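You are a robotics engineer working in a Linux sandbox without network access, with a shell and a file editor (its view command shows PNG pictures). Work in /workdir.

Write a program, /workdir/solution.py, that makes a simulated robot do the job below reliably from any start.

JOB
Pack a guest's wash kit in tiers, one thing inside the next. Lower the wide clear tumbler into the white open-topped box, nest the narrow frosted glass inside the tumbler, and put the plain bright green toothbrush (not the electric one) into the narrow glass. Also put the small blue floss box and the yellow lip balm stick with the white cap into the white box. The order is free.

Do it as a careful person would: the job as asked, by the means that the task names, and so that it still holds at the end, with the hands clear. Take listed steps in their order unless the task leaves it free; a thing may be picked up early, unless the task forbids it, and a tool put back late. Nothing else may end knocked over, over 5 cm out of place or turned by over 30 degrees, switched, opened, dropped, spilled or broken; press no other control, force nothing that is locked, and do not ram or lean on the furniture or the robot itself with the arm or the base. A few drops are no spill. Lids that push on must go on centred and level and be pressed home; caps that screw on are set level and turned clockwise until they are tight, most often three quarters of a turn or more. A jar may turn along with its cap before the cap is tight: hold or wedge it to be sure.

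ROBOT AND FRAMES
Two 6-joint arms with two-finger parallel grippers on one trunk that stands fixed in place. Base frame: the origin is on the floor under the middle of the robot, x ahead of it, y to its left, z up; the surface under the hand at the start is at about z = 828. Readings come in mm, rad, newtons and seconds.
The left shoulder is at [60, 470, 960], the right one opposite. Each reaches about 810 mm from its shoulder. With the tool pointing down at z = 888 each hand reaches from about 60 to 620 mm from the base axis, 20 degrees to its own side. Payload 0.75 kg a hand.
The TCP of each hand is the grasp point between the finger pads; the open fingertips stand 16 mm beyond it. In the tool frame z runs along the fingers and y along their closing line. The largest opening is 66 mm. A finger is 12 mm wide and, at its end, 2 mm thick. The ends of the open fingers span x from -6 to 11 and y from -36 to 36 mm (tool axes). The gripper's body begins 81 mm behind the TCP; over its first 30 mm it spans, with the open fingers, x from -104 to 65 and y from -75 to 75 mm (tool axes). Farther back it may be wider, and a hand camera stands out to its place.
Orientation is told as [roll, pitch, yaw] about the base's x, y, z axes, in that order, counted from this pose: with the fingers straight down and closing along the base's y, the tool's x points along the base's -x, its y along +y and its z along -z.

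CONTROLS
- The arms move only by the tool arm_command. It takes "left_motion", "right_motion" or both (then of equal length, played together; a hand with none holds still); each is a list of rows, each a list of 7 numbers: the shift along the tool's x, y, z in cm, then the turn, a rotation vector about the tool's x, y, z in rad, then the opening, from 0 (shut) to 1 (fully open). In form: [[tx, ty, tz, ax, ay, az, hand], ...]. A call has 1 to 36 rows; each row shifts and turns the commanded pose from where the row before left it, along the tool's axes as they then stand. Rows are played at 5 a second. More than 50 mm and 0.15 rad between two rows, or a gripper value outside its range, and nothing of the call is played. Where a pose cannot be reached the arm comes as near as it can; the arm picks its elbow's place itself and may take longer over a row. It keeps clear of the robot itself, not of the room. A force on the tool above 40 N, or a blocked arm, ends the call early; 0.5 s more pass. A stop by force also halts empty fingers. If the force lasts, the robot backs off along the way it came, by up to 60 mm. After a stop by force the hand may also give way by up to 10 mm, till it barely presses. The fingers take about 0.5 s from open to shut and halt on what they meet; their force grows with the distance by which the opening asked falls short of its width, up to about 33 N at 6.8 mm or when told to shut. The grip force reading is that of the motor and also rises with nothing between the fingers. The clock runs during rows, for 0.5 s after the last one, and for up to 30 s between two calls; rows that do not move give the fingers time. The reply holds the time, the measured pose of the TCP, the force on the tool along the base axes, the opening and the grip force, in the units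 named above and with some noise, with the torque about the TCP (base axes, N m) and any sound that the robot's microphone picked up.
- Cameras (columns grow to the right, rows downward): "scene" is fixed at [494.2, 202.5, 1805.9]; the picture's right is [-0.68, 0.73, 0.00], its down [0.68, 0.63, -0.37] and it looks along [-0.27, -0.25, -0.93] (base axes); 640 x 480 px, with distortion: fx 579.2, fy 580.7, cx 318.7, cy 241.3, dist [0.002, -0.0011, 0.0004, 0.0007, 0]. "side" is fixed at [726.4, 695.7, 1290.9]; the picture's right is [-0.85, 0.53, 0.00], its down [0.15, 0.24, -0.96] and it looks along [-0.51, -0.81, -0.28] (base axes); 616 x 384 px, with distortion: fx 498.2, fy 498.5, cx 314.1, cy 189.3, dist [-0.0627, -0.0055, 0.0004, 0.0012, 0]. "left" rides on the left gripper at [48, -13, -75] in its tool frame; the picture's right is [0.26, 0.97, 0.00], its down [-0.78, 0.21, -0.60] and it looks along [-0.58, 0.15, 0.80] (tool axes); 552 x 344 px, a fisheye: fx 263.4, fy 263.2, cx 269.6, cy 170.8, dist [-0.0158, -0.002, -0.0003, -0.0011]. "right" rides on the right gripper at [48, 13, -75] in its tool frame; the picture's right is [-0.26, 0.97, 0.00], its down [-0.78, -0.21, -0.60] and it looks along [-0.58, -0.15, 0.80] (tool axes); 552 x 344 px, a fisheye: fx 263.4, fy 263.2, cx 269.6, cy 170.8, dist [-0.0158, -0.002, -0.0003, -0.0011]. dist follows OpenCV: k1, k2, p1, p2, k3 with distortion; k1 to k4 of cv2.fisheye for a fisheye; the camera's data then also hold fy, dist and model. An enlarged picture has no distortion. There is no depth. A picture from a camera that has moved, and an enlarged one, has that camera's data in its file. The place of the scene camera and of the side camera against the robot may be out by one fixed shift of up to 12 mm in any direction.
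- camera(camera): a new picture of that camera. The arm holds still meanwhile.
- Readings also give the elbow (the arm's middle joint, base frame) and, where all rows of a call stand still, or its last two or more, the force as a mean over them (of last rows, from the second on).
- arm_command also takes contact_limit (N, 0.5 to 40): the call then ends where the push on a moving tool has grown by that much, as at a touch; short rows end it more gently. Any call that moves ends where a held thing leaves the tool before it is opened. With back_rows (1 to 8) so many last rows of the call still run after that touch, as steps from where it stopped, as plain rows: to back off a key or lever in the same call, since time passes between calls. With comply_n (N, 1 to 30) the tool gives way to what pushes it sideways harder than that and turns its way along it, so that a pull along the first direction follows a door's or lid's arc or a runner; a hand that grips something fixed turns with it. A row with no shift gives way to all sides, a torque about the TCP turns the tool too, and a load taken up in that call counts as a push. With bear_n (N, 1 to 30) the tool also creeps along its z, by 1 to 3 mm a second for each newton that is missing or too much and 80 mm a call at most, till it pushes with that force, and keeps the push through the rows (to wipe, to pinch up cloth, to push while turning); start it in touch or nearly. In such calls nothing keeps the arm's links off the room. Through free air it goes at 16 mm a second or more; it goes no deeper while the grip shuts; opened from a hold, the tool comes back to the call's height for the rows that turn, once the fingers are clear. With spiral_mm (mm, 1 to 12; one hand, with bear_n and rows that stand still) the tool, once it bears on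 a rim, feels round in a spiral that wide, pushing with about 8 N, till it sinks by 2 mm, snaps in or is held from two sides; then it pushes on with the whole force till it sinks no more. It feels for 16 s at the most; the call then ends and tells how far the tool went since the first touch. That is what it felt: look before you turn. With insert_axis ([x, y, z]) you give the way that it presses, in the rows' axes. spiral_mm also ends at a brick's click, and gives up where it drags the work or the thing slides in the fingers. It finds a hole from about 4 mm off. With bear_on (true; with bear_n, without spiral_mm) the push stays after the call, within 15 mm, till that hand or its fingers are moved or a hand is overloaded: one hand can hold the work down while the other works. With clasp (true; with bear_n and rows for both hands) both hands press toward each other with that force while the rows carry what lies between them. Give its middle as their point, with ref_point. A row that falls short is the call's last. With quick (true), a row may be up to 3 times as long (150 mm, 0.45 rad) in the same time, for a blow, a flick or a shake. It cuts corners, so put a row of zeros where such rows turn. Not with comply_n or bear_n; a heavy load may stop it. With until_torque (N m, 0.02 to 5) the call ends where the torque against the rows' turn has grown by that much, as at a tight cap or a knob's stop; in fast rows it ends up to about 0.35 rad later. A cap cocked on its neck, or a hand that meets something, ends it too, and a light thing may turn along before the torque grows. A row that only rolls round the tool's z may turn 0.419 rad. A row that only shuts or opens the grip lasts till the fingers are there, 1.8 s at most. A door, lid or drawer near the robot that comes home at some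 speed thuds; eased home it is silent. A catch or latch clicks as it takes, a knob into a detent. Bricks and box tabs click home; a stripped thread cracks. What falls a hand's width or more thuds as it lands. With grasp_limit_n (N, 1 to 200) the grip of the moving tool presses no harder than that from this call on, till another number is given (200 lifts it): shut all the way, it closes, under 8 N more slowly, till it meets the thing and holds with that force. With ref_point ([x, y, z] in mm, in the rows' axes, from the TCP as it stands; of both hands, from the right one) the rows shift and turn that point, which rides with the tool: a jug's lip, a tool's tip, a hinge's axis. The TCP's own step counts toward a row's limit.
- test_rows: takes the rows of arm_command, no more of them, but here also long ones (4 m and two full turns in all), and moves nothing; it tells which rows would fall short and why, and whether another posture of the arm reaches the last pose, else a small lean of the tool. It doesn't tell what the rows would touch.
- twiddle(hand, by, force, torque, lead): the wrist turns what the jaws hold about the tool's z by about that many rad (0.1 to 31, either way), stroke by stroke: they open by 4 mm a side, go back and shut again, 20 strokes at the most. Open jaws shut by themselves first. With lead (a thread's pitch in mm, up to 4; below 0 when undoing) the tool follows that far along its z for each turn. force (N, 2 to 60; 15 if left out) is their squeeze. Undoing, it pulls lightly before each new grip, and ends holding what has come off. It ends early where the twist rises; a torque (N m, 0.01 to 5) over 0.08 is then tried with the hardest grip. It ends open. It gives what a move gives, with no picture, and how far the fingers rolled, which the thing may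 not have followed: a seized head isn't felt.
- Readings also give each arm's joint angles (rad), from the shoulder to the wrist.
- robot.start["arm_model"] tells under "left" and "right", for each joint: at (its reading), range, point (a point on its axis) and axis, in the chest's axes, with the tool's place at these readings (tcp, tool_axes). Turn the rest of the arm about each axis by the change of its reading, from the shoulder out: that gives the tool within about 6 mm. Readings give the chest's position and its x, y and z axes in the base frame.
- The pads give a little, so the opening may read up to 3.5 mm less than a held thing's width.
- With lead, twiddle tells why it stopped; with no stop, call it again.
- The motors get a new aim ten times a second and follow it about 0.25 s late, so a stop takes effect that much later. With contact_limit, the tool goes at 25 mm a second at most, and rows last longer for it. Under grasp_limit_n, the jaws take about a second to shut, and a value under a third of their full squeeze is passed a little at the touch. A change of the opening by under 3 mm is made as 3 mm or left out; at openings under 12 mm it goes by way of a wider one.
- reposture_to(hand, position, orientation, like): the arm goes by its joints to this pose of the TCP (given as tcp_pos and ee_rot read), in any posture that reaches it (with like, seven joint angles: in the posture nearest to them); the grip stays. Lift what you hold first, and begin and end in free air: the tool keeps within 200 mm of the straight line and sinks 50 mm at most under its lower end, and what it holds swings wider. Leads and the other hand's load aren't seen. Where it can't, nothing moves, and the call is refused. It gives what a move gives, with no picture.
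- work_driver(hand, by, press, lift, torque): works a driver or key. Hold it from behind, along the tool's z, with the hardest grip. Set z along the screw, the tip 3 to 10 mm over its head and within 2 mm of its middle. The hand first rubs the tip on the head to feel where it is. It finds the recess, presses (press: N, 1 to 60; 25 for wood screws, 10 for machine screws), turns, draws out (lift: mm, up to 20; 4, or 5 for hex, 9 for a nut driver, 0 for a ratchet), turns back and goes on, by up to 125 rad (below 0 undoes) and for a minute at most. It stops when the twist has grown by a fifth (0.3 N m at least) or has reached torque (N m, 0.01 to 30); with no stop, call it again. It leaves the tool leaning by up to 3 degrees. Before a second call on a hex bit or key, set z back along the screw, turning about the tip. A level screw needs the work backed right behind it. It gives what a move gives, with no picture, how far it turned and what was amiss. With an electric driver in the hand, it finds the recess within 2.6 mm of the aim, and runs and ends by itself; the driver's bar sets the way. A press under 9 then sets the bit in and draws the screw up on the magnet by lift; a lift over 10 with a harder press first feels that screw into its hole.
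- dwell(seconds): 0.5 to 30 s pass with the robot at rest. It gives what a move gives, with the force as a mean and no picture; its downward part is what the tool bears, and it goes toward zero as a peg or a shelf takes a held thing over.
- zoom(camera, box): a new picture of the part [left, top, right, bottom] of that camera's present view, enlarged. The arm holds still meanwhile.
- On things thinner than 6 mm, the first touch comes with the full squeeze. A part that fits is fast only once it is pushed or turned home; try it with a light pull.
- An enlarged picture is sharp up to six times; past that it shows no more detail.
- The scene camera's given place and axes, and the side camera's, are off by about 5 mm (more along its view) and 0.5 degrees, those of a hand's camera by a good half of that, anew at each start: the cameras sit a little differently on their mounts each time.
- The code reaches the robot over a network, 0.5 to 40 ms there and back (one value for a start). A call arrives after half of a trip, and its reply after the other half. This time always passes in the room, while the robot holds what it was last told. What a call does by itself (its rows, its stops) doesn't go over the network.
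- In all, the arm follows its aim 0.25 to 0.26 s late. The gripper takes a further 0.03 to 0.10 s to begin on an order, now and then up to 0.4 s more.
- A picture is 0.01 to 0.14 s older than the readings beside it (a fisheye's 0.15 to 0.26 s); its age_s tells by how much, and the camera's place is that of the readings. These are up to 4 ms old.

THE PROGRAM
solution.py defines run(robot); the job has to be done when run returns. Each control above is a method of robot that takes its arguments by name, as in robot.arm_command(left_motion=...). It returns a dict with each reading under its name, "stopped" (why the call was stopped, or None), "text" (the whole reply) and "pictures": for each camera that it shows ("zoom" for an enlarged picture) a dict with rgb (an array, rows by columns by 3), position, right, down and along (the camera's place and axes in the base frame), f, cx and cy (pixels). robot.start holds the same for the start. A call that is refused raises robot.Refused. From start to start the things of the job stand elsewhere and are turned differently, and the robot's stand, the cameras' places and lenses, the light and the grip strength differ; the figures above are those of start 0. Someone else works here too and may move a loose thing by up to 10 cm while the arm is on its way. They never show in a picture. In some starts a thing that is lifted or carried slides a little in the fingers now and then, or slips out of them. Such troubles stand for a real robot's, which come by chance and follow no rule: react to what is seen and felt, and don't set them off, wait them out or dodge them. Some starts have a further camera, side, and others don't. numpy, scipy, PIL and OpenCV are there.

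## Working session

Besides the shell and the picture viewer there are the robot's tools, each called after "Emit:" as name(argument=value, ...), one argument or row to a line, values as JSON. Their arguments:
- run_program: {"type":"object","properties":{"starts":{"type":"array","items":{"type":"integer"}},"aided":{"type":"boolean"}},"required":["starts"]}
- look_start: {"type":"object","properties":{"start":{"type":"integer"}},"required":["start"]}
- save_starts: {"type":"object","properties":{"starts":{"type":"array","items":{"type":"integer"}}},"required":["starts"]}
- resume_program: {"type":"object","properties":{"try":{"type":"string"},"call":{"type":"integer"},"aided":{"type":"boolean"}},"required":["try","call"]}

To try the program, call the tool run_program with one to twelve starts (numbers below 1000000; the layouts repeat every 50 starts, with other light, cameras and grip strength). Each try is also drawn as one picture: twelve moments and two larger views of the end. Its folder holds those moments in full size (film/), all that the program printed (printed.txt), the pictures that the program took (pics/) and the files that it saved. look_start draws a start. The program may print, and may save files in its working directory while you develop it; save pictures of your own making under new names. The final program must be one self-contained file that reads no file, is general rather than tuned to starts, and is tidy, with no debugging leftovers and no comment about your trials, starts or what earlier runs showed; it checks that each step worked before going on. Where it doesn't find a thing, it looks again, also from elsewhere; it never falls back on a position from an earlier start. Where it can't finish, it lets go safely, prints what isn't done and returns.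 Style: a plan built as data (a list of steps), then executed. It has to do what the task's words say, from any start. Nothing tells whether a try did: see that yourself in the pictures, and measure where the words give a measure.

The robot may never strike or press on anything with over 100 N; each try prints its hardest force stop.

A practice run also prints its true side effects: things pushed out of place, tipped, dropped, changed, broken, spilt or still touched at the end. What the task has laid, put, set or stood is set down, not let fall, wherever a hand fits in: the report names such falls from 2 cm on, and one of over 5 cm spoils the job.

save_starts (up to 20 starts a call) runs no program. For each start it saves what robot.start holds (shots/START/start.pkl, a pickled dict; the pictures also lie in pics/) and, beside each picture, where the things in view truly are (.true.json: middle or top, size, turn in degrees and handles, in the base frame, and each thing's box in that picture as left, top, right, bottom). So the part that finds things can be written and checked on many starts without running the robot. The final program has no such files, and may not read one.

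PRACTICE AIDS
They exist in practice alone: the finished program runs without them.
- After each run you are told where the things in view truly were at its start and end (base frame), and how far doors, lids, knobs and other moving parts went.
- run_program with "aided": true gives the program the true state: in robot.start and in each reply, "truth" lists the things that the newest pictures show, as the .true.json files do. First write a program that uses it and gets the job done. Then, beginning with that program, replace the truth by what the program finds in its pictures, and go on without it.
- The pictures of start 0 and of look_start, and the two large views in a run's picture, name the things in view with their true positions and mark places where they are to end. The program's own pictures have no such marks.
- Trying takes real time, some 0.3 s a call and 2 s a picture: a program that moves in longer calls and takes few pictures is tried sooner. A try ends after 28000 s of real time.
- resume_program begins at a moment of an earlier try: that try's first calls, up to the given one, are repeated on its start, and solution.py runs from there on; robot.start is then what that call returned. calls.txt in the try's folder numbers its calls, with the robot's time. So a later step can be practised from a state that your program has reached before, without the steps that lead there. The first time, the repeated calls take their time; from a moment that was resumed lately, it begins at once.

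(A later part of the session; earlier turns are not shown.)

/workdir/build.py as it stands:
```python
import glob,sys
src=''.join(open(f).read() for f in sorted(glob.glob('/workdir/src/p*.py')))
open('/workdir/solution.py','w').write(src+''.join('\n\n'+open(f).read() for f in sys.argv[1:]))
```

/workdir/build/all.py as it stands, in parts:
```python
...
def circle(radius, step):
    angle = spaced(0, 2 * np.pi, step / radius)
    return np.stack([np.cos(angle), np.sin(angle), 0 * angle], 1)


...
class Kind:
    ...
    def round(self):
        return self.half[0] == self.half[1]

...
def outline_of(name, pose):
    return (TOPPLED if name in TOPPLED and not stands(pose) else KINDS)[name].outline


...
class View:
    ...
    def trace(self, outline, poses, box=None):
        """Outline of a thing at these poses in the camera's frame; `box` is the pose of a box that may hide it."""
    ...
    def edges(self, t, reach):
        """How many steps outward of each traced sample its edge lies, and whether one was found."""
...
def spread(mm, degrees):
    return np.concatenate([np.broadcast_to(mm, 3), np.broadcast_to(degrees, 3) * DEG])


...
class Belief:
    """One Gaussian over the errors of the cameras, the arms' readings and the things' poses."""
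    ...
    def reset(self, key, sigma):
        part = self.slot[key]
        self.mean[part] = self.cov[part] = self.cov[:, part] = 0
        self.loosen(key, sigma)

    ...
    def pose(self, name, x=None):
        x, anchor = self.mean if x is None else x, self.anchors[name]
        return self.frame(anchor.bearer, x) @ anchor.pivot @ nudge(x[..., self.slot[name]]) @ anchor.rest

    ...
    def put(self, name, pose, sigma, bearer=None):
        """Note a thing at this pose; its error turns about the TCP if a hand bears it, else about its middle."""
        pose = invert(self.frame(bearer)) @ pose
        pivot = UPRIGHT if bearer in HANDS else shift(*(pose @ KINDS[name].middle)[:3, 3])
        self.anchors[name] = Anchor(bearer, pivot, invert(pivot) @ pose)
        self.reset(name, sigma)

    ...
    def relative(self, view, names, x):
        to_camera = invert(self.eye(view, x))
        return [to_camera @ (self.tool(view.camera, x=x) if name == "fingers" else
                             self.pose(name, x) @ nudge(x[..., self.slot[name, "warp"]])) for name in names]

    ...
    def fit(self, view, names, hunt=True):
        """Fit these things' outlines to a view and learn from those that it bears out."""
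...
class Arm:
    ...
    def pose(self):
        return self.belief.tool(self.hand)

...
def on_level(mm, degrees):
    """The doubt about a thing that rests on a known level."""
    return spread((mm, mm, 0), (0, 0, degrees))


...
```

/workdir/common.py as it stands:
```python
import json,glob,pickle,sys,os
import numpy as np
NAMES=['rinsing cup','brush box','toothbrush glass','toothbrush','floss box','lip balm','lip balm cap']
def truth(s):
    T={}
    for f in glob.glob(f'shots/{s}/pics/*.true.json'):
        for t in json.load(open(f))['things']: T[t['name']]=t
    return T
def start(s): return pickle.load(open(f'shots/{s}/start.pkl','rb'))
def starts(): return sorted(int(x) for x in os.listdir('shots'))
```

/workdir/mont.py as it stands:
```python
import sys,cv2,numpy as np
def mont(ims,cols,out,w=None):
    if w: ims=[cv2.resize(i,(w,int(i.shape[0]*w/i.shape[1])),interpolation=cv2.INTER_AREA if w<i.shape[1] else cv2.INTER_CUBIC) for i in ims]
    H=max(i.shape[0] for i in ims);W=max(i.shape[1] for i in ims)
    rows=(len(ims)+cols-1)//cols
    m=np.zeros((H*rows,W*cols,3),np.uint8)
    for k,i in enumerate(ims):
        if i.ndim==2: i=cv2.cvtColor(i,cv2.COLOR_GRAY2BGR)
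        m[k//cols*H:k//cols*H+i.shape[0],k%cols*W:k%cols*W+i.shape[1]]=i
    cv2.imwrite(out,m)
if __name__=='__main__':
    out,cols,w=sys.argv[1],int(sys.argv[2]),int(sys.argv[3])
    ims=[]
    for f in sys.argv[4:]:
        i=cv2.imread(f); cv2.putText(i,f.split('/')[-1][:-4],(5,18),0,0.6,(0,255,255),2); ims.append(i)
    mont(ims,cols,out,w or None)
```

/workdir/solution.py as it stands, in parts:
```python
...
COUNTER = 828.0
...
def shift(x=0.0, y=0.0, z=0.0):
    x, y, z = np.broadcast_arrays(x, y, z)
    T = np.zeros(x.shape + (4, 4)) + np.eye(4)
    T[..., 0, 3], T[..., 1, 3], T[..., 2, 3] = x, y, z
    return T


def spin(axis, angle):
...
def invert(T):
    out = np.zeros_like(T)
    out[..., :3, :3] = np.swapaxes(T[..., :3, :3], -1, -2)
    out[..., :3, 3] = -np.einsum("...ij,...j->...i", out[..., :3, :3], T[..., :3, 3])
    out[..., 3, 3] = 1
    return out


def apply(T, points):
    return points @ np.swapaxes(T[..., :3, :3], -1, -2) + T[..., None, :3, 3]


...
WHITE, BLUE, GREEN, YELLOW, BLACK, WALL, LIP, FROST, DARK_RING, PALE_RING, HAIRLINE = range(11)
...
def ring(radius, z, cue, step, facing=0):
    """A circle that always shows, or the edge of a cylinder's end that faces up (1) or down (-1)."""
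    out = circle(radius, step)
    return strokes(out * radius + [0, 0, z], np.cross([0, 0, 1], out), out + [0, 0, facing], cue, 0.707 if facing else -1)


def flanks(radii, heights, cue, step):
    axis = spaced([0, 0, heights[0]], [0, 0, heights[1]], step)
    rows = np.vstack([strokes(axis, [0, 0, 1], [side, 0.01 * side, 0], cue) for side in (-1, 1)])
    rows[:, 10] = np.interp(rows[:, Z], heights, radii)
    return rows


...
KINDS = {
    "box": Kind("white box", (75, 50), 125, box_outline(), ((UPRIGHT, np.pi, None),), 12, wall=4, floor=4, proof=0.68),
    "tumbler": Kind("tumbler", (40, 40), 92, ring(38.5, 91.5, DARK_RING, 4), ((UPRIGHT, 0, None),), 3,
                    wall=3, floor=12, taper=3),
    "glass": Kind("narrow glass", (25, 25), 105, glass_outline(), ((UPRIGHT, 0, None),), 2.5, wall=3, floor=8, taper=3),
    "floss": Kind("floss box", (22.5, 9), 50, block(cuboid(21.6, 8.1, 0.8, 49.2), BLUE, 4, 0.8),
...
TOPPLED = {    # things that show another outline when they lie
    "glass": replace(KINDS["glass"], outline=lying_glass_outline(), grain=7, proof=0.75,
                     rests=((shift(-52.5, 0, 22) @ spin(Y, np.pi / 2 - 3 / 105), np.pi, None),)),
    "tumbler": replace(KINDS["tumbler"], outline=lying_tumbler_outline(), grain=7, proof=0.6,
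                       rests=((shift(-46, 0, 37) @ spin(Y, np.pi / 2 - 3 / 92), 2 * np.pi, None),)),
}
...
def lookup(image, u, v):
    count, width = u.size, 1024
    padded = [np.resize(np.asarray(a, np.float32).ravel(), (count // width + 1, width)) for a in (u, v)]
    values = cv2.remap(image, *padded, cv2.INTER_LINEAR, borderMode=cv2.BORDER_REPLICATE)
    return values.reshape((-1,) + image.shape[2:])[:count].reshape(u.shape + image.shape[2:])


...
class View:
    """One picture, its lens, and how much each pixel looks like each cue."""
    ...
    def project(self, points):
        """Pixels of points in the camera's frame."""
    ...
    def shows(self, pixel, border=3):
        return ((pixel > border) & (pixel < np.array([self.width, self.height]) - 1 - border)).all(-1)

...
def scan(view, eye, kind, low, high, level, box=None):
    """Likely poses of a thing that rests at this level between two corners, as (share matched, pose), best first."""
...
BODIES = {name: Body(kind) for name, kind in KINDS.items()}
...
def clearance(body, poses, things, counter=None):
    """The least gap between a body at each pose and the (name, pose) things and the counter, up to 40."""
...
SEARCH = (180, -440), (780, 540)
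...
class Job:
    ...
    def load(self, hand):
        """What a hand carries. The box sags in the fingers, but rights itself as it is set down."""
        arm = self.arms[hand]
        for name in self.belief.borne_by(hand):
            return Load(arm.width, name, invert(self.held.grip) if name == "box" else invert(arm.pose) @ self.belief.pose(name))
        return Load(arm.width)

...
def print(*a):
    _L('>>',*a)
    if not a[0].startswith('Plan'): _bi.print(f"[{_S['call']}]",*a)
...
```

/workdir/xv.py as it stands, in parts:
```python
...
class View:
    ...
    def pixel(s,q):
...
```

Emit:
run_program(
  starts=[1,2,3,4,5,6],
  aided=true,
)

```text
start 1: the program ran to its end; ended at 152 s after 82 calls; force stops 0; side effects: none; picture: runs/045_start1/film.png
truly, at the start (base frame, mm): rinsing cup middle [491.0, 191.0, 874.0], turned -144.0 degrees; brush box middle [444.0, 19.0, 890.0], turned -171.0 degrees; toothbrush glass middle [541.0, -140.0, 881.0], turned 34.0 degrees; toothbrush middle [334.0, -70.0, 833.0], turned -90.0 degrees; floss box middle [324.0, 104.0, 853.0], turned 10.0 degrees; lip balm middle [380.0, -160.0, 856.0], turned -90.0 degrees; lip balm cap middle [380.0, -160.0, 881.0], turned -90.0 degrees
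truly, at the end (base frame, mm): rinsing cup middle [439.0, 202.0, 866.0], turned -74.0 degrees; brush box middle [444.0, 19.0, 890.0], turned -171.0 degrees; toothbrush glass middle [541.0, -140.0, 881.0], turned 34.0 degrees; toothbrush middle [334.0, -70.0, 833.0], turned -90.0 degrees; floss box middle [324.0, 104.0, 853.0], turned 10.0 degrees; lip balm middle [380.0, -160.0, 856.0], turned -90.0 degrees; ultraviolet box start button middle [563.0, 340.0, 861.0], slid to -0.0 (shut 0.0, open 3.0); ultraviolet box lid middle [634.0, 420.0, 885.0], turned to -0.0 degrees (shut 0.0, open 100.0); soap dispenser pump middle [689.0, 218.0, 988.0], slid to -0.0 (shut 0.0, open 14.0); ultraviolet box middle [616.0, 420.0, 853.0], turned -90.0 degrees; cleaning sponge middle [600.0, 190.0, 843.0]; lip balm cap middle [380.0, -160.0, 881.0], turned -90.0 degrees
truly, parts that move: ultraviolet box lid turns from 0 (shut) to 100 (open) degrees: -0 at the start, -0 to -0 on the way, -0 at the end; soap dispenser pump slides from 0 (shut) to 14 (open) mm: -0 at the start, -0 to -0 on the way, -0 at the end; ultraviolet box start button slides from 0 (shut) to 3 (open) mm: -0 at the start, -0 to -0 on the way, -0 at the end; battery tester test button slides from 0 (shut) to 3 (open) mm: -0 at the start, -0 to -0 on the way, -0 at the end; top vanity drawer slides from 0 (shut) to 350 (open) mm: 0 at the start, 0 to 0 on the way, 0 at the end; top right bench drawer slides from 0 (shut) to 380 (open) mm: 0 at the start, 0 to 0 on the way, 0 at the end
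[63] Trouble: laid

start 2: the program ran to its end; ended at 145 s after 82 calls; force stops 0; side effects: none; picture: runs/045_start2/film.png
truly, at the start (base frame, mm): rinsing cup middle [484.0, 103.0, 874.0], turned -48.0 degrees; brush box middle [472.0, -55.0, 890.0], turned 49.0 degrees; toothbrush glass middle [547.0, -195.0, 881.0], turned 126.0 degrees; toothbrush middle [334.0, -170.0, 833.0], turned -90.0 degrees; floss box middle [294.0, 94.0, 853.0], turned 154.0 degrees; lip balm middle [380.0, -260.0, 856.0], turned -90.0 degrees; lip balm cap middle [380.0, -260.0, 881.0], turned -90.0 degrees; ultraviolet box start button middle [563.0, 240.0, 861.0], slid to -0.0 (shut 0.0, open 3.0); cleaning sponge middle [600.0, 90.0, 843.0]; soap dispenser pump middle [688.0, 120.0, 988.0], slid to -0.0 (shut 0.0, open 14.0)
truly, at the end (base frame, mm): rinsing cup middle [449.0, 121.0, 866.0], turned -32.0 degrees; brush box middle [472.0, -55.0, 890.0], turned 49.0 degrees; toothbrush glass middle [547.0, -195.0, 881.0], turned 126.0 degrees; toothbrush middle [334.0, -170.0, 833.0], turned -90.0 degrees; floss box middle [294.0, 94.0, 853.0], turned 154.0 degrees; lip balm middle [380.0, -260.0, 856.0], turned -90.0 degrees; lip balm cap middle [380.0, -260.0, 881.0], turned -90.0 degrees; ultraviolet box start button middle [563.0, 240.0, 861.0], slid to -0.0 (shut 0.0, open 3.0); ultraviolet box lid middle [634.0, 320.0, 885.0], turned to -0.0 degrees (shut 0.0, open 100.0); ultraviolet box middle [616.0, 320.0, 853.0], turned -90.0 degrees; battery tester test button middle [596.0, 516.0, 851.0], slid to -0.0 (shut 0.0, open 3.0); soap dispenser pump middle [688.0, 120.0, 988.0], slid to -0.0 (shut 0.0, open 14.0)
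truly, parts that move: ultraviolet box start button slides from 0 (shut) to 3 (open) mm: -0 at the start, -0 to -0 on the way, -0 at the end; soap dispenser pump slides from 0 (shut) to 14 (open) mm: -0 at the start, -0 to -0 on the way, -0 at the end; battery tester test button slides from 0 (shut) to 3 (open) mm: -0 at the start, -0 to -0 on the way, -0 at the end; ultraviolet box lid turns from 0 (shut) to 100 (open) degrees: -0 at the start, -0 to -0 on the way, -0 at the end; battery charger power switch turns from 0 (shut) to 12 (open) degrees: -0 at the start, -0 to -0 on the way, -0 at the end
[65] Trouble: laid

start 3: the program ran to its end; ended at 147 s after 88 calls; force stops 0; side effects: none; picture: runs/045_start3/film.png
truly, at the start (base frame, mm): rinsing cup middle [367.0, 171.0, 874.0], turned -68.0 degrees; brush box middle [508.0, 31.0, 890.0], turned 160.0 degrees; toothbrush glass middle [462.0, -151.0, 881.0], turned 166.0 degrees; toothbrush middle [334.0, -70.0, 833.0], turned -90.0 degrees; floss box middle [370.0, 87.0, 853.0], turned 3.0 degrees; lip balm middle [380.0, -160.0, 856.0], turned -90.0 degrees; lip balm cap middle [380.0, -160.0, 881.0], turned -90.0 degrees; cleaning sponge middle [600.0, 190.0, 843.0]
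truly, at the end (base frame, mm): rinsing cup middle [458.0, 197.0, 865.0], turned 116.0 degrees; brush box middle [508.0, 31.0, 890.0], turned 160.0 degrees; toothbrush glass middle [462.0, -151.0, 881.0], turned 166.0 degrees; toothbrush middle [334.0, -70.0, 833.0], turned -90.0 degrees; floss box middle [370.0, 87.0, 853.0], turned 3.0 degrees; lip balm middle [380.0, -160.0, 856.0], turned -90.0 degrees; ultraviolet box start button middle [563.0, 340.0, 861.0], slid to -0.0 (shut 0.0, open 3.0); ultraviolet box lid middle [634.0, 420.0, 885.0], turned to -0.0 degrees (shut 0.0, open 100.0); soap dispenser pump middle [688.0, 220.0, 988.0], slid to -0.0 (shut 0.0, open 14.0); ultraviolet box middle [616.0, 420.0, 853.0], turned -90.0 degrees; cleaning sponge middle [600.0, 190.0, 843.0]; lip balm cap middle [380.0, -160.0, 881.0], turned -90.0 degrees
truly, parts that move: ultraviolet box start button slides from 0 (shut) to 3 (open) mm: -0 at the start, -0 to -0 on the way, -0 at the end; ultraviolet box lid turns from 0 (shut) to 100 (open) degrees: -0 at the start, -0 to -0 on the way, -0 at the end; soap dispenser pump slides from 0 (shut) to 14 (open) mm: -0 at the start, -0 to -0 on the way, -0 at the end; battery tester test button slides from 0 (shut) to 3 (open) mm: -0 at the start, -0 to -0 on the way, -0 at the end; battery charger power switch turns from 0 (shut) to 12 (open) degrees: -0 at the start, -0 to -0 on the way, -0 at the end
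[71] Trouble: laid

start 4: the program ran to its end; ended at 177 s after 97 calls; force stops 0; side effects: none; picture: runs/045_start4/film.png
truly, at the start (base frame, mm): rinsing cup middle [330.0, 58.0, 874.0], turned 25.0 degrees; brush box middle [517.0, -13.0, 890.0], turned -130.0 degrees; toothbrush glass middle [417.0, -289.0, 881.0], turned 118.0 degrees; toothbrush middle [284.0, -120.0, 833.0], turned -90.0 degrees; floss box middle [286.0, -27.0, 853.0], turned 142.0 degrees; lip balm middle [330.0, -210.0, 856.0], turned -90.0 degrees; lip balm cap middle [330.0, -210.0, 881.0], turned -90.0 degrees; ultraviolet box lid middle [584.0, 370.0, 885.0], turned to -0.0 degrees (shut 0.0, open 100.0); battery tester test button middle [546.0, 566.0, 851.0], slid to -0.0 (shut 0.0, open 3.0); ultraviolet box middle [566.0, 370.0, 853.0], turned -90.0 degrees; ultraviolet box start button middle [513.0, 290.0, 861.0], slid to -0.0 (shut 0.0, open 3.0); rechargeable battery middle [530.0, 650.0, 853.0], turned -80.0 degrees; battery tester middle [580.0, 570.0, 848.0], turned -84.0 degrees; rechargeable battery middle [550.0, 685.0, 853.0], turned -80.0 degrees; soap dispenser pump middle [638.0, 170.0, 988.0], slid to -0.0 (shut 0.0, open 14.0)
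truly, at the end (base frame, mm): rinsing cup middle [348.0, 82.0, 866.0], turned -91.0 degrees; brush box middle [517.0, -13.0, 890.0], turned -130.0 degrees; toothbrush glass middle [417.0, -289.0, 881.0], turned 118.0 degrees; toothbrush middle [284.0, -120.0, 833.0], turned -90.0 degrees; floss box middle [286.0, -27.0, 853.0], turned 142.0 degrees; lip balm middle [330.0, -210.0, 856.0], turned -90.0 degrees; ultraviolet box start button middle [513.0, 290.0, 861.0], slid to -0.0 (shut 0.0, open 3.0); ultraviolet box lid middle [584.0, 370.0, 885.0], turned to -0.0 degrees (shut 0.0, open 100.0); ultraviolet box middle [566.0, 370.0, 853.0], turned -90.0 degrees; lip balm cap middle [330.0, -210.0, 881.0], turned -90.0 degrees; soap dispenser pump middle [638.0, 170.0, 988.0], slid to -0.0 (shut 0.0, open 14.0); cleaning sponge middle [550.0, 140.0, 843.0]; battery tester test button middle [546.0, 566.0, 851.0], slid to -0.0 (shut 0.0, open 3.0); soap dispenser middle [650.0, 170.0, 895.0], turned -90.0 degrees; basin tap lever middle [675.0, -675.0, 1027.0], turned to -0.0 degrees (shut 0.0, open 26.0)
truly, parts that move: ultraviolet box lid turns from 0 (shut) to 100 (open) degrees: -0 at the start, -0 to -0 on the way, -0 at the end; battery tester test button slides from 0 (shut) to 3 (open) mm: -0 at the start, -0 to -0 on the way, -0 at the end; ultraviolet box start button slides from 0 (shut) to 3 (open) mm: -0 at the start, -0 to -0 on the way, -0 at the end; soap dispenser pump slides from 0 (shut) to 14 (open) mm: -0 at the start, -0 to -0 on the way, -0 at the end; basin tap lever turns from 0 (shut) to 26 (open) degrees: -0 at the start, -0 to -0 on the way, -0 at the end
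[76] Trouble: laid

start 5: the program ran to its end; ended at 139 s after 82 calls; force stops 0; side effects: none; picture: runs/045_start5/film.png
truly, at the start (base frame, mm): rinsing cup middle [336.0, -18.0, 874.0], turned 70.0 degrees; brush box middle [553.0, 3.0, 890.0], turned -166.0 degrees; toothbrush glass middle [573.0, -166.0, 881.0], turned 110.0 degrees; toothbrush middle [334.0, -120.0, 833.0], turned -90.0 degrees; floss box middle [380.0, 163.0, 853.0], turned -132.0 degrees; lip balm middle [380.0, -210.0, 856.0], turned -90.0 degrees; lip balm cap middle [380.0, -210.0, 881.0], turned -90.0 degrees; cleaning sponge middle [600.0, 140.0, 843.0]; soap dispenser pump middle [688.0, 170.0, 988.0], slid to -0.0 (shut 0.0, open 14.0)
truly, at the end (base frame, mm): rinsing cup middle [463.0, -225.0, 866.0], turned 62.0 degrees; brush box middle [553.0, 3.0, 890.0], turned -166.0 degrees; toothbrush glass middle [573.0, -166.0, 881.0], turned 110.0 degrees; toothbrush middle [334.0, -120.0, 833.0], turned -90.0 degrees; floss box middle [380.0, 163.0, 853.0], turned -132.0 degrees; lip balm middle [380.0, -210.0, 856.0], turned -90.0 degrees; ultraviolet box start button middle [563.0, 290.0, 861.0], slid to -0.0 (shut 0.0, open 3.0); lip balm cap middle [380.0, -210.0, 881.0], turned -90.0 degrees; ultraviolet box lid middle [634.0, 370.0, 885.0], turned to -0.0 degrees (shut 0.0, open 100.0); ultraviolet box middle [616.0, 370.0, 853.0], turned -90.0 degrees; soap dispenser pump middle [688.0, 170.0, 988.0], slid to -0.0 (shut 0.0, open 14.0); cleaning sponge middle [600.0, 140.0, 843.0]
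truly, parts that move: soap dispenser pump slides from 0 (shut) to 14 (open) mm: -0 at the start, -0 to -0 on the way, -0 at the end; ultraviolet box start button slides from 0 (shut) to 3 (open) mm: -0 at the start, -0 to -0 on the way, -0 at the end; ultraviolet box lid turns from 0 (shut) to 100 (open) degrees: -0 at the start, -0 to -0 on the way, -0 at the end; battery tester test button slides from 0 (shut) to 3 (open) mm: -0 at the start, -0 to -0 on the way, -0 at the end
[66] Trouble: laid

start 6: the program ran to its end; ended at 153 s after 86 calls; force stops 0; side effects: none; picture: runs/045_start6/film.png
truly, at the start (base frame, mm): rinsing cup middle [445.0, 155.0, 874.0], turned 76.0 degrees; brush box middle [613.0, -21.0, 890.0], turned 78.0 degrees; toothbrush glass middle [500.0, -253.0, 881.0], turned 10.0 degrees; toothbrush middle [384.0, -120.0, 833.0], turned -90.0 degrees; floss box middle [367.0, 129.0, 853.0], turned -78.0 degrees; lip balm middle [430.0, -210.0, 856.0], turned -90.0 degrees; lip balm cap middle [430.0, -210.0, 881.0], turned -90.0 degrees
truly, at the end (base frame, mm): rinsing cup middle [432.0, 199.0, 865.0], turned 16.0 degrees; brush box middle [613.0, -21.0, 890.0], turned 78.0 degrees; toothbrush glass middle [500.0, -253.0, 881.0], turned 10.0 degrees; toothbrush middle [384.0, -120.0, 833.0], turned -90.0 degrees; floss box middle [367.0, 129.0, 853.0], turned -78.0 degrees; lip balm middle [430.0, -210.0, 856.0], turned -90.0 degrees; ultraviolet box start button middle [613.0, 290.0, 861.0], slid to -0.0 (shut 0.0, open 3.0); lip balm cap middle [430.0, -210.0, 881.0], turned -90.0 degrees; ultraviolet box lid middle [684.0, 370.0, 885.0], turned to -0.0 degrees (shut 0.0, open 100.0);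 ultraviolet box middle [666.0, 370.0, 853.0], turned -90.0 degrees
truly, parts that move: ultraviolet box start button slides from 0 (shut) to 3 (open) mm: -0 at the start, -0 to -0 on the way, -0 at the end; soap dispenser pump slides from 0 (shut) to 14 (open) mm: -0 at the start, -0 to -0 on the way, -0 at the end; ultraviolet box lid turns from 0 (shut) to 100 (open) degrees: -0 at the start, -0 to -0 on the way, -0 at the end; battery tester test button slides from 0 (shut) to 3 (open) mm: -0 at the start, -0 to -0 on the way, -0 at the end
[69] Trouble: laid
```

```bash
cd /workdir; for s in 1 2 3 4 5 6; do echo == $s; grep -E ">>|fingers|LETGO|STOP" runs/045_start$s/log.txt | cut -c1-190; done
cat > t38.py <<'E'
from solution import *
import pickle,glob
from mont import mont
def samples(pat='runs/045_start*/'):
    for R in sorted(glob.glob(pat)):
        log=open(R+'log.txt').read(); first=int([l for l in log.split('\n') if 'LETGO' in l][0][1:].split()[0])
        ax=np.array([l for l in log.split('\n') if '>> LAY' in l][0].split('axis [')[1].split(']')[0].split(),float)
        end=eval([l for l in log.split('\n') if '>> END' in l][0].split('END')[1])
        T=shift(*end['centre'][:2],COUNTER)@spin(Z,np.arctan2(ax[1],ax[0]))@TOPPLED['tumbler'].rests[0][0]
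        for f in sorted(glob.glob(R+'v*.pkl')):
            if int(f[-7:-4])>first:
                d=pickle.load(open(f,'rb')); d['T']=T; d['name']=R[-3:-1]+f[-8:-4]+d['camera'][0]; yield d
if __name__=='__main__':
    ims=[]
    for d in samples():
        v=View(d['camera'],d['pic']); px=v.project(apply(invert(d['eye'])@d['T'],BODIES['tumbler'].points))
        if v.shows(px).mean()<.3: continue
        c=px.mean(0); s=np.ptp(px,axis=0).max()*.8; k=100/s
        im=cv2.warpAffine(np.ascontiguousarray(v.lens['rgb'][...,::-1]),np.array([[k,0,100-k*c[0]],[0,k,100-k*c[1]]]),(200,200),flags=cv2.INTER_CUBIC)
        cv2.putText(im,d['name'],(3,12),0,.4,(0,255,255),1); ims.append(im)
    mont(ims,8,'v/m.png')
E
python3 build.py; python3 t38.py
```

```text
== 1
[29 55s] >> LAY [415.9 186.9 865. ] axis [95.8 28.4  3.3] 8.286491663336088
[31 57s]   fingers 48 -> 48.0
[43 73s]   fingers 0 -> 6.4
[58 95s] LETGO tumbler [396.  186.2 867.1]
[59 96s]   fingers 48 -> 47.6
[63 100s] >> LAID [396.  186.2 865.2] {'name': 'rinsing cup', 'centre': [439.0, 202.0, 866.0], 'size': [80.0, 78.0, 92.0], 'yaw': -74.0, 'tilt': 87, 'foot_top_z': [813.0, 918.0]}
[63 100s] >> Trouble: laid
[67 107s] >> END {'name': 'rinsing cup', 'centre': [439.0, 202.0, 866.0], 'size': [80.0, 78.0, 92.0], 'yaw': -74.0, 'tilt': 87, 'foot_top_z': [813.0, 918.0]}
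[68 108s]   fingers 66.0 -> 65.6
== 2
[29 54s] >> LAY [410.7  84.6 865. ] axis [63.8 76.9  3.3] 4.656211089146985
[31 56s]   fingers 48 -> 48.0
[43 75s]   fingers 0 -> 6.4
[60 101s] LETGO tumbler [411.5  83.1 869.9]
[61 103s]   fingers 48 -> 48.4
[65 106s] >> LAID [411.5  83.1 865.3] {'name': 'rinsing cup', 'centre': [449.0, 121.0, 866.0], 'size': [80.0, 78.0, 92.0], 'yaw': -32.0, 'tilt': 87, 'foot_top_z': [810.0, 921.0]}
[65 106s] >> Trouble: laid
[70 118s] >> END {'name': 'rinsing cup', 'centre': [449.0, 121.0, 866.0], 'size': [80.0, 78.0, 92.0], 'yaw': -32.0, 'tilt': 87, 'foot_top_z': [810.0, 921.0]}
[71 120s]   fingers 66.0 -> 66.0
== 3
[30 56s] >> LAY [397.2 183.1 865. ] axis [93.  36.7  3.3] 5.200723644733312
[32 58s]   fingers 48 -> 48.0
[46 76s]   fingers 0 -> 6.2
[67 105s] LETGO tumbler [399.2 200.9 866.8]
[68 106s]   fingers 48 -> 47.7
[71 110s] >> LAID [399.2 200.9 865. ] {'name': 'rinsing cup', 'centre': [458.0, 197.0, 865.0], 'size': [80.0, 78.0, 92.0], 'yaw': 116.0, 'tilt': 87, 'foot_top_z': [809.0, 921.0]}
[71 110s] >> Trouble: laid
[75 117s] >> END {'name': 'rinsing cup', 'centre': [458.0, 197.0, 865.0], 'size': [80.0, 78.0, 92.0], 'yaw': 116.0, 'tilt': 87, 'foot_top_z': [809.0, 921.0]}
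[76 118s]   fingers 66.0 -> 65.8
== 4
[32 52s] >> LAY [365.2 125.7 865. ] axis [-11.3 -99.3   3.3] 3.217845446161197
[34 54s]   fingers 48 -> 48.0
[50 74s]   fingers 0 -> 5.9
[72 104s] LETGO tumbler [365.7 128.5 870.3]
[73 106s]   fingers 48 -> 47.8
[76 109s] >> LAID [365.7 128.5 866.9] {'name': 'rinsing cup', 'centre': [348.0, 82.0, 866.0], 'size': [80.0, 78.0, 92.0], 'yaw': -91.0, 'tilt': 87, 'foot_top_z': [823.0, 908.0]}
[76 109s] >> Trouble: laid
[81 120s] >> END {'name': 'rinsing cup', 'centre': [348.0, 82.0, 866.0], 'size': [80.0, 78.0, 92.0], 'yaw': -91.0, 'tilt': 87, 'foot_top_z': [823.0, 908.0]}
== 5
[29 55s] >> LAY [ 414.1 -237.   865. ] axis [99.7 -6.6  3.3] 10.861051243161105
[31 57s]   fingers 48 -> 48.1
[44 74s]   fingers 0 -> 6.5
[62 100s] LETGO tumbler [ 415.5 -236.4  873.7]
[63 101s]   fingers 48 -> 48.1
[66 104s] >> LAID [ 415.5 -236.4  865.8] {'name': 'rinsing cup', 'centre': [463.0, -225.0, 866.0], 'size': [80.0, 78.0, 92.0], 'yaw': 62.0, 'tilt': 87, 'foot_top_z': [811.0, 920.0]}
[66 104s] >> Trouble: laid
[70 112s] >> END {'name': 'rinsing cup', 'centre': [463.0, -225.0, 866.0], 'size': [80.0, 78.0, 92.0], 'yaw': 62.0, 'tilt': 87, 'foot_top_z': [811.0, 920.0]}
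[71 114s]   fingers 66.0 -> 66.0
== 6
[30 57s] >> LAY [460.5 158.9 865. ] axis [-44.6  89.4   3.3] 3.2177886362610524
[32 58s]   fingers 48 -> 48.0
[48 76s]   fingers 0 -> 5.4
[65 109s] LETGO tumbler [461.8 155.5 876.1]
[66 110s]   fingers 48 -> 47.7
[69 114s] >> LAID [461.8 155.5 867.5] {'name': 'rinsing cup', 'centre': [432.0, 199.0, 865.0], 'size': [80.0, 78.0, 92.0], 'yaw': 16.0, 'tilt': 87, 'foot_top_z': [807.0, 923.0]}
[69 114s] >> Trouble: laid
[74 126s] >> END {'name': 'rinsing cup', 'centre': [432.0, 199.0, 865.0], 'size': [80.0, 78.0, 92.0], 'yaw': 16.0, 'tilt': 87, 'foot_top_z': [807.0, 923.0]}
[75 127s]   fingers 66.0 -> 65.9
```

View /workdir/v/m.png

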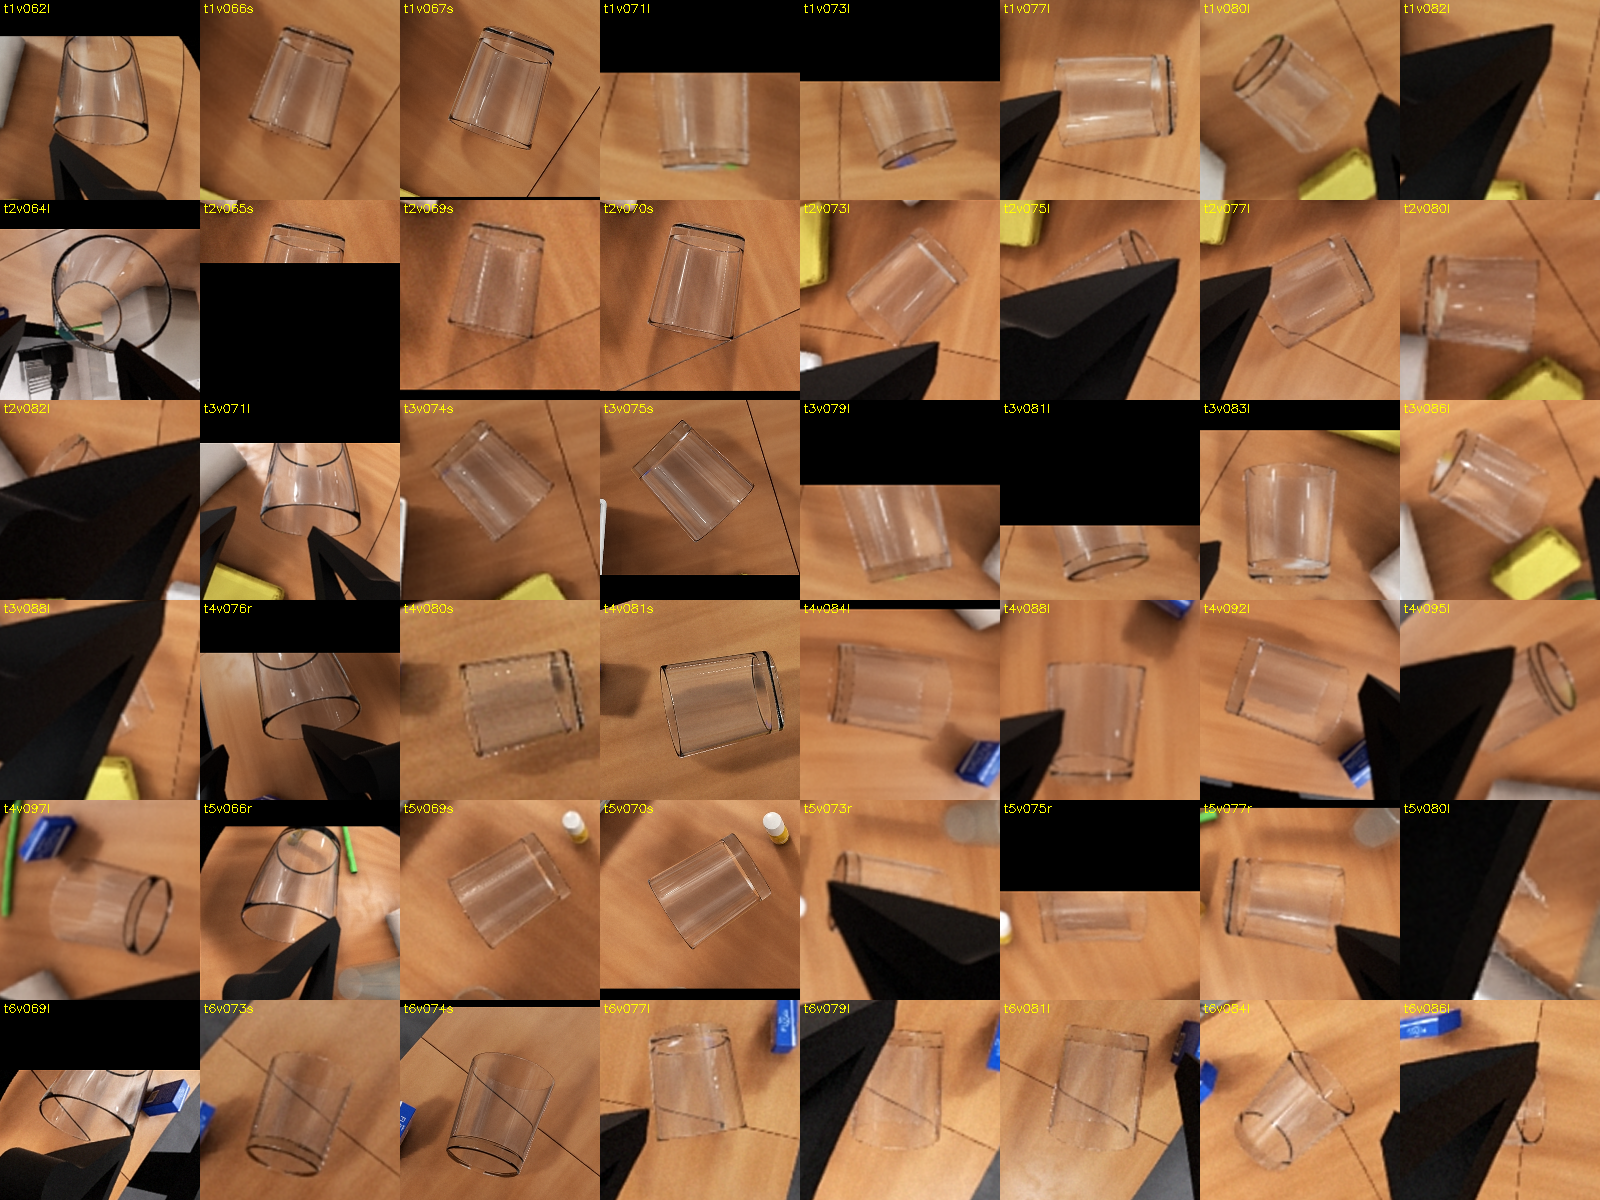

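```bash
cd /workdir; cat > t39.py <<'E'
import solution as S
from t38 import *
import sys,time
def cues(v,pw,lw,l0):
    r,g,b=np.moveaxis(v.rgb,2,0); top=v.rgb.max(2); warmth=(r-b)/(r+b+12); shade=np.log(top+15)
    disc=cv2.getStructuringElement(cv2.MORPH_ELLIPSE,(5,5))
    lines=np.maximum(*(cv2.morphologyEx(shade,h,disc) for h in (cv2.MORPH_TOPHAT,cv2.MORPH_BLACKHAT)))
    L=np.log1p(cv2.GaussianBlur(lines,(0,0),.8)/l0)
    H=v.height; v.cues[HAIRLINE*H:(HAIRLINE+1)*H]=L
    v.cues[LIP*H:(LIP+1)*H]=-warmth/pw+lw*L
    v.cues[YELLOW*H:(YELLOW+1)*H]=v.wood
G=LIP
REST=shift(-46,0,35.5)@spin(Y,np.pi/2-4.5/92)
def kind(o,grain=7): return replace(KINDS['tumbler'],outline=o,grain=grain,rests=((REST,np.pi,YELLOW),))
sil=lambda d=0:np.vstack([flanks((35.6-d,39.8-d),(3,89),G,4),ring(40-d,92,G,5,1),ring(35.5-d,0,G,5,-1)])
D=list(samples())
if __name__=='__main__':
  for tag,(pw,lw,l0),K in [('pale',(.03,0,.015),kind(sil(1))),('both',(.04,1,.015),kind(sil())),('both2',(.04,.7,.02),kind(sil())),('lines',(1,1,.015),kind(sil()))]:
    out={'s':[],'z':[],'h':[]}; t0=time.time()
    for d in D:
        v=View(d['camera'],d['pic']); cues(v,pw,lw,l0); mid=(d['T']@K.middle)[:3,3]
        zoom=v.lens['f']>1000; px=v.project(apply(invert(d['eye'])@d['T'],BODIES['tumbler'].points))
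        vis=(v.shows(px)&(lookup(v.black,*px.T)<.5)).mean()
        if vis<.75 or d['eye'][2,3]<1060: continue
        res=scan(v,d['eye'],K,*((mid[:2]-12,mid[:2]+12) if zoom else SEARCH),COUNTER)
        ax=d['T'][:3,2]; good=[np.linalg.norm((p@K.middle)[:2,3]-mid[:2])<16 and abs(p[:3,2]@ax)>.85 for s,p in res]
        others=list(d['things'].items())
        tr=max([s for (s,p),g in zip(res,good) if g],default=0); fa=max([s for (s,p),g in zip(res,good) if not g and clearance(BODIES['tumbler'],p[None],others)[0]>-1.5],default=0)
        out['z' if zoom else 's' if d['camera']=='scene' else 'h'].append('%d/%d'%(tr*100,fa*100))
    print(tag,'%.0fs'%(time.time()-t0))
    for k in out: print('  ',k,' '.join(out[k]))
E
python3 t39.py
```

```text
pale 20s
   s 98/77 98/72 98/78 97/69 96/69 93/72
   z 98/0 97/0 98/0 77/0 77/0 89/0
   h 94/72 89/86 95/71 87/64 96/75 98/63 90/70 87/73 77/68 91/60 84/76 75/60 90/64 59/62 84/61 90/76
both 21s
   s 98/77 98/80 98/73 98/72 96/59 95/74
   z 98/0 97/0 98/0 76/0 79/0 89/0
   h 95/67 96/80 96/69 87/54 96/74 98/58 91/72 87/62 82/63 83/0 88/67 78/57 91/65 67/61 90/51 97/78
both2 21s
   s 98/61 98/76 98/69 98/70 95/64 93/70
   z 98/0 97/0 97/0 77/0 78/0 87/0
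   h 95/67 92/80 95/66 87/53 96/71 98/60 89/68 86/63 81/56 83/55 84/64 75/57 87/62 59/55 86/50 93/78
lines 20s
   s 96/55 82/57 88/61 85/69 80/0 81/57
   z 97/0 94/0 96/0 67/0 67/0 95/0
   h 83/56 76/62 72/64 71/54 80/64 90/62 66/62 59/47 65/52 55/49 66/68 63/42 79/54 60/53 77/46 74/65
```

```bash
cd /workdir; cat > t40.py <<'E'
from t39 import *
from common import start
ST=start(0)
def trial(v,eye,pose,others):
    b=Belief(ST); v.camera='scene'; v.read=eye; b.reset('scene',spread(2.5,.25))
    b.put('tumbler',pose,on_level(30,15)); s=b.fit(v,['tumbler'],hunt=False)['tumbler']; return s,b
def overlay(v,b,name):
    t=v.trace(outline_of('tumbler',b.pose('tumbler')),b.relative(v,['tumbler'],b.mean)[0][None]); o,fo=v.edges(t,2)
    px=t.pixel[v.shows(t.pixel,-30)]; c=px.mean(0); s=np.ptp(px,axis=0).max()*.65; k=130/s
    im=cv2.warpAffine(np.ascontiguousarray(v.lens['rgb'][...,::-1]),np.array([[k,0,130-k*c[0]],[0,k,130-k*c[1]]]),(260,260),flags=cv2.INTER_CUBIC)
    for p,ff,oo in zip(t.pixel,fo,o): cv2.circle(im,tuple(int(a) for a in np.round((p-c)*k+130)),1,(0,255,255) if ff and abs(oo)<1.2 else (255,0,0),-1)
    cv2.putText(im,name,(3,12),0,.4,(0,255,255),1); return im
def test(tag,par,O,SO=None,show=False):
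    S.TOPPLED['tumbler']=kind(O); K=kind(O if SO is None else SO); out={'s':[],'z':[],'h':[],'c':[]}; ims=[]
    for d in D:
        v=View(d['camera'],d['pic']); cues(v,*par); mid=(d['T']@K.middle)[:3,3]
        zoom=v.lens['f']>1000; px=v.project(apply(invert(d['eye'])@d['T'],BODIES['tumbler'].points))
        vis=(v.shows(px)&(lookup(v.black,*px.T)<.5)).mean(); close=d['eye'][2,3]<1060
        if vis<(.3 if close else .75): continue
        res=scan(v,d['eye'],K,*((mid[:2]-12,mid[:2]+12) if zoom or close else SEARCH),COUNTER)
        ax=d['T'][:3,2]; row={}
        for sh,p in res:
            good=np.linalg.norm((p@K.middle)[:2,3]-mid[:2])<16 and abs(p[:3,2]@ax)>.85
            if not good and (zoom or close or clearance(BODIES['tumbler'],p[None],list(d['things'].items()))[0]<-1.5): continue
            m=shift(*(p@K.middle)[:3,3])
            for q in (p,m@spin(Z,np.pi)@invert(m)@p):
                s,b=trial(v,d['eye'],q,None); key='f' if not good else 'r' if q[:3,2]@ax>0 else 'w'
                if key not in row or s.support>row[key]:
                    row[key]=s.support
                    if key=='r': im=overlay(v,b,d['name'])
        if 'r' in row: ims.append(im)
        out['c' if close else 'z' if zoom else 's' if d['camera']=='scene' else 'h'].append('/'.join('%d'%(100*row.get(k,0)) for k in 'rwf'))
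    print(tag)
    for k in out: print('  ',k,' '.join(out[k]))
    if show: mont(ims,6,'v/m.png')
if __name__=='__main__':
    test('sil',(.04,1,.015),sil())
    test('rings',(.04,1,.015),np.vstack([sil(),ring(38.5,92,HAIRLINE,5,-1),ring(34.5,12,HAIRLINE,7)]),sil(),True)
E
python3 t40.py
```

```text
sil
   s 33/65/63 75/62/59 56/61/50 69/61/45 81/51/51 88/59/61
   z 80/51/0 71/56/0 89/34/0 53/48/0 90/43/0 81/47/0
   h 36/53/44 88/73/51 89/55/53 83/50/54 70/52/54 44/44/47 68/64/50 65/68/53 78/56/52 77/64/0 89/66/56 77/52/39 82/46/53 71/49/57 75/57/45 84/71/41
   c 67/48/0 49/34/0 73/48/0 22/47/0 28/45/0 0/0/0
rings
   s 50/46/43 58/44/44 65/39/36 48/50/42 75/38/33 62/40/41
   z 74/33/0 72/41/0 70/26/0 41/47/0 66/31/0 63/28/0
   h 29/33/33 58/43/36 72/37/37 59/44/32 51/49/42 31/40/29 54/34/33 52/46/37 61/39/37 67/46/0 59/46/38 53/34/23 68/34/46 52/35/40 58/38/29 68/47/36
   c 57/32/0 50/24/0 60/30/0 28/24/0 21/31/0 0/0/0
```

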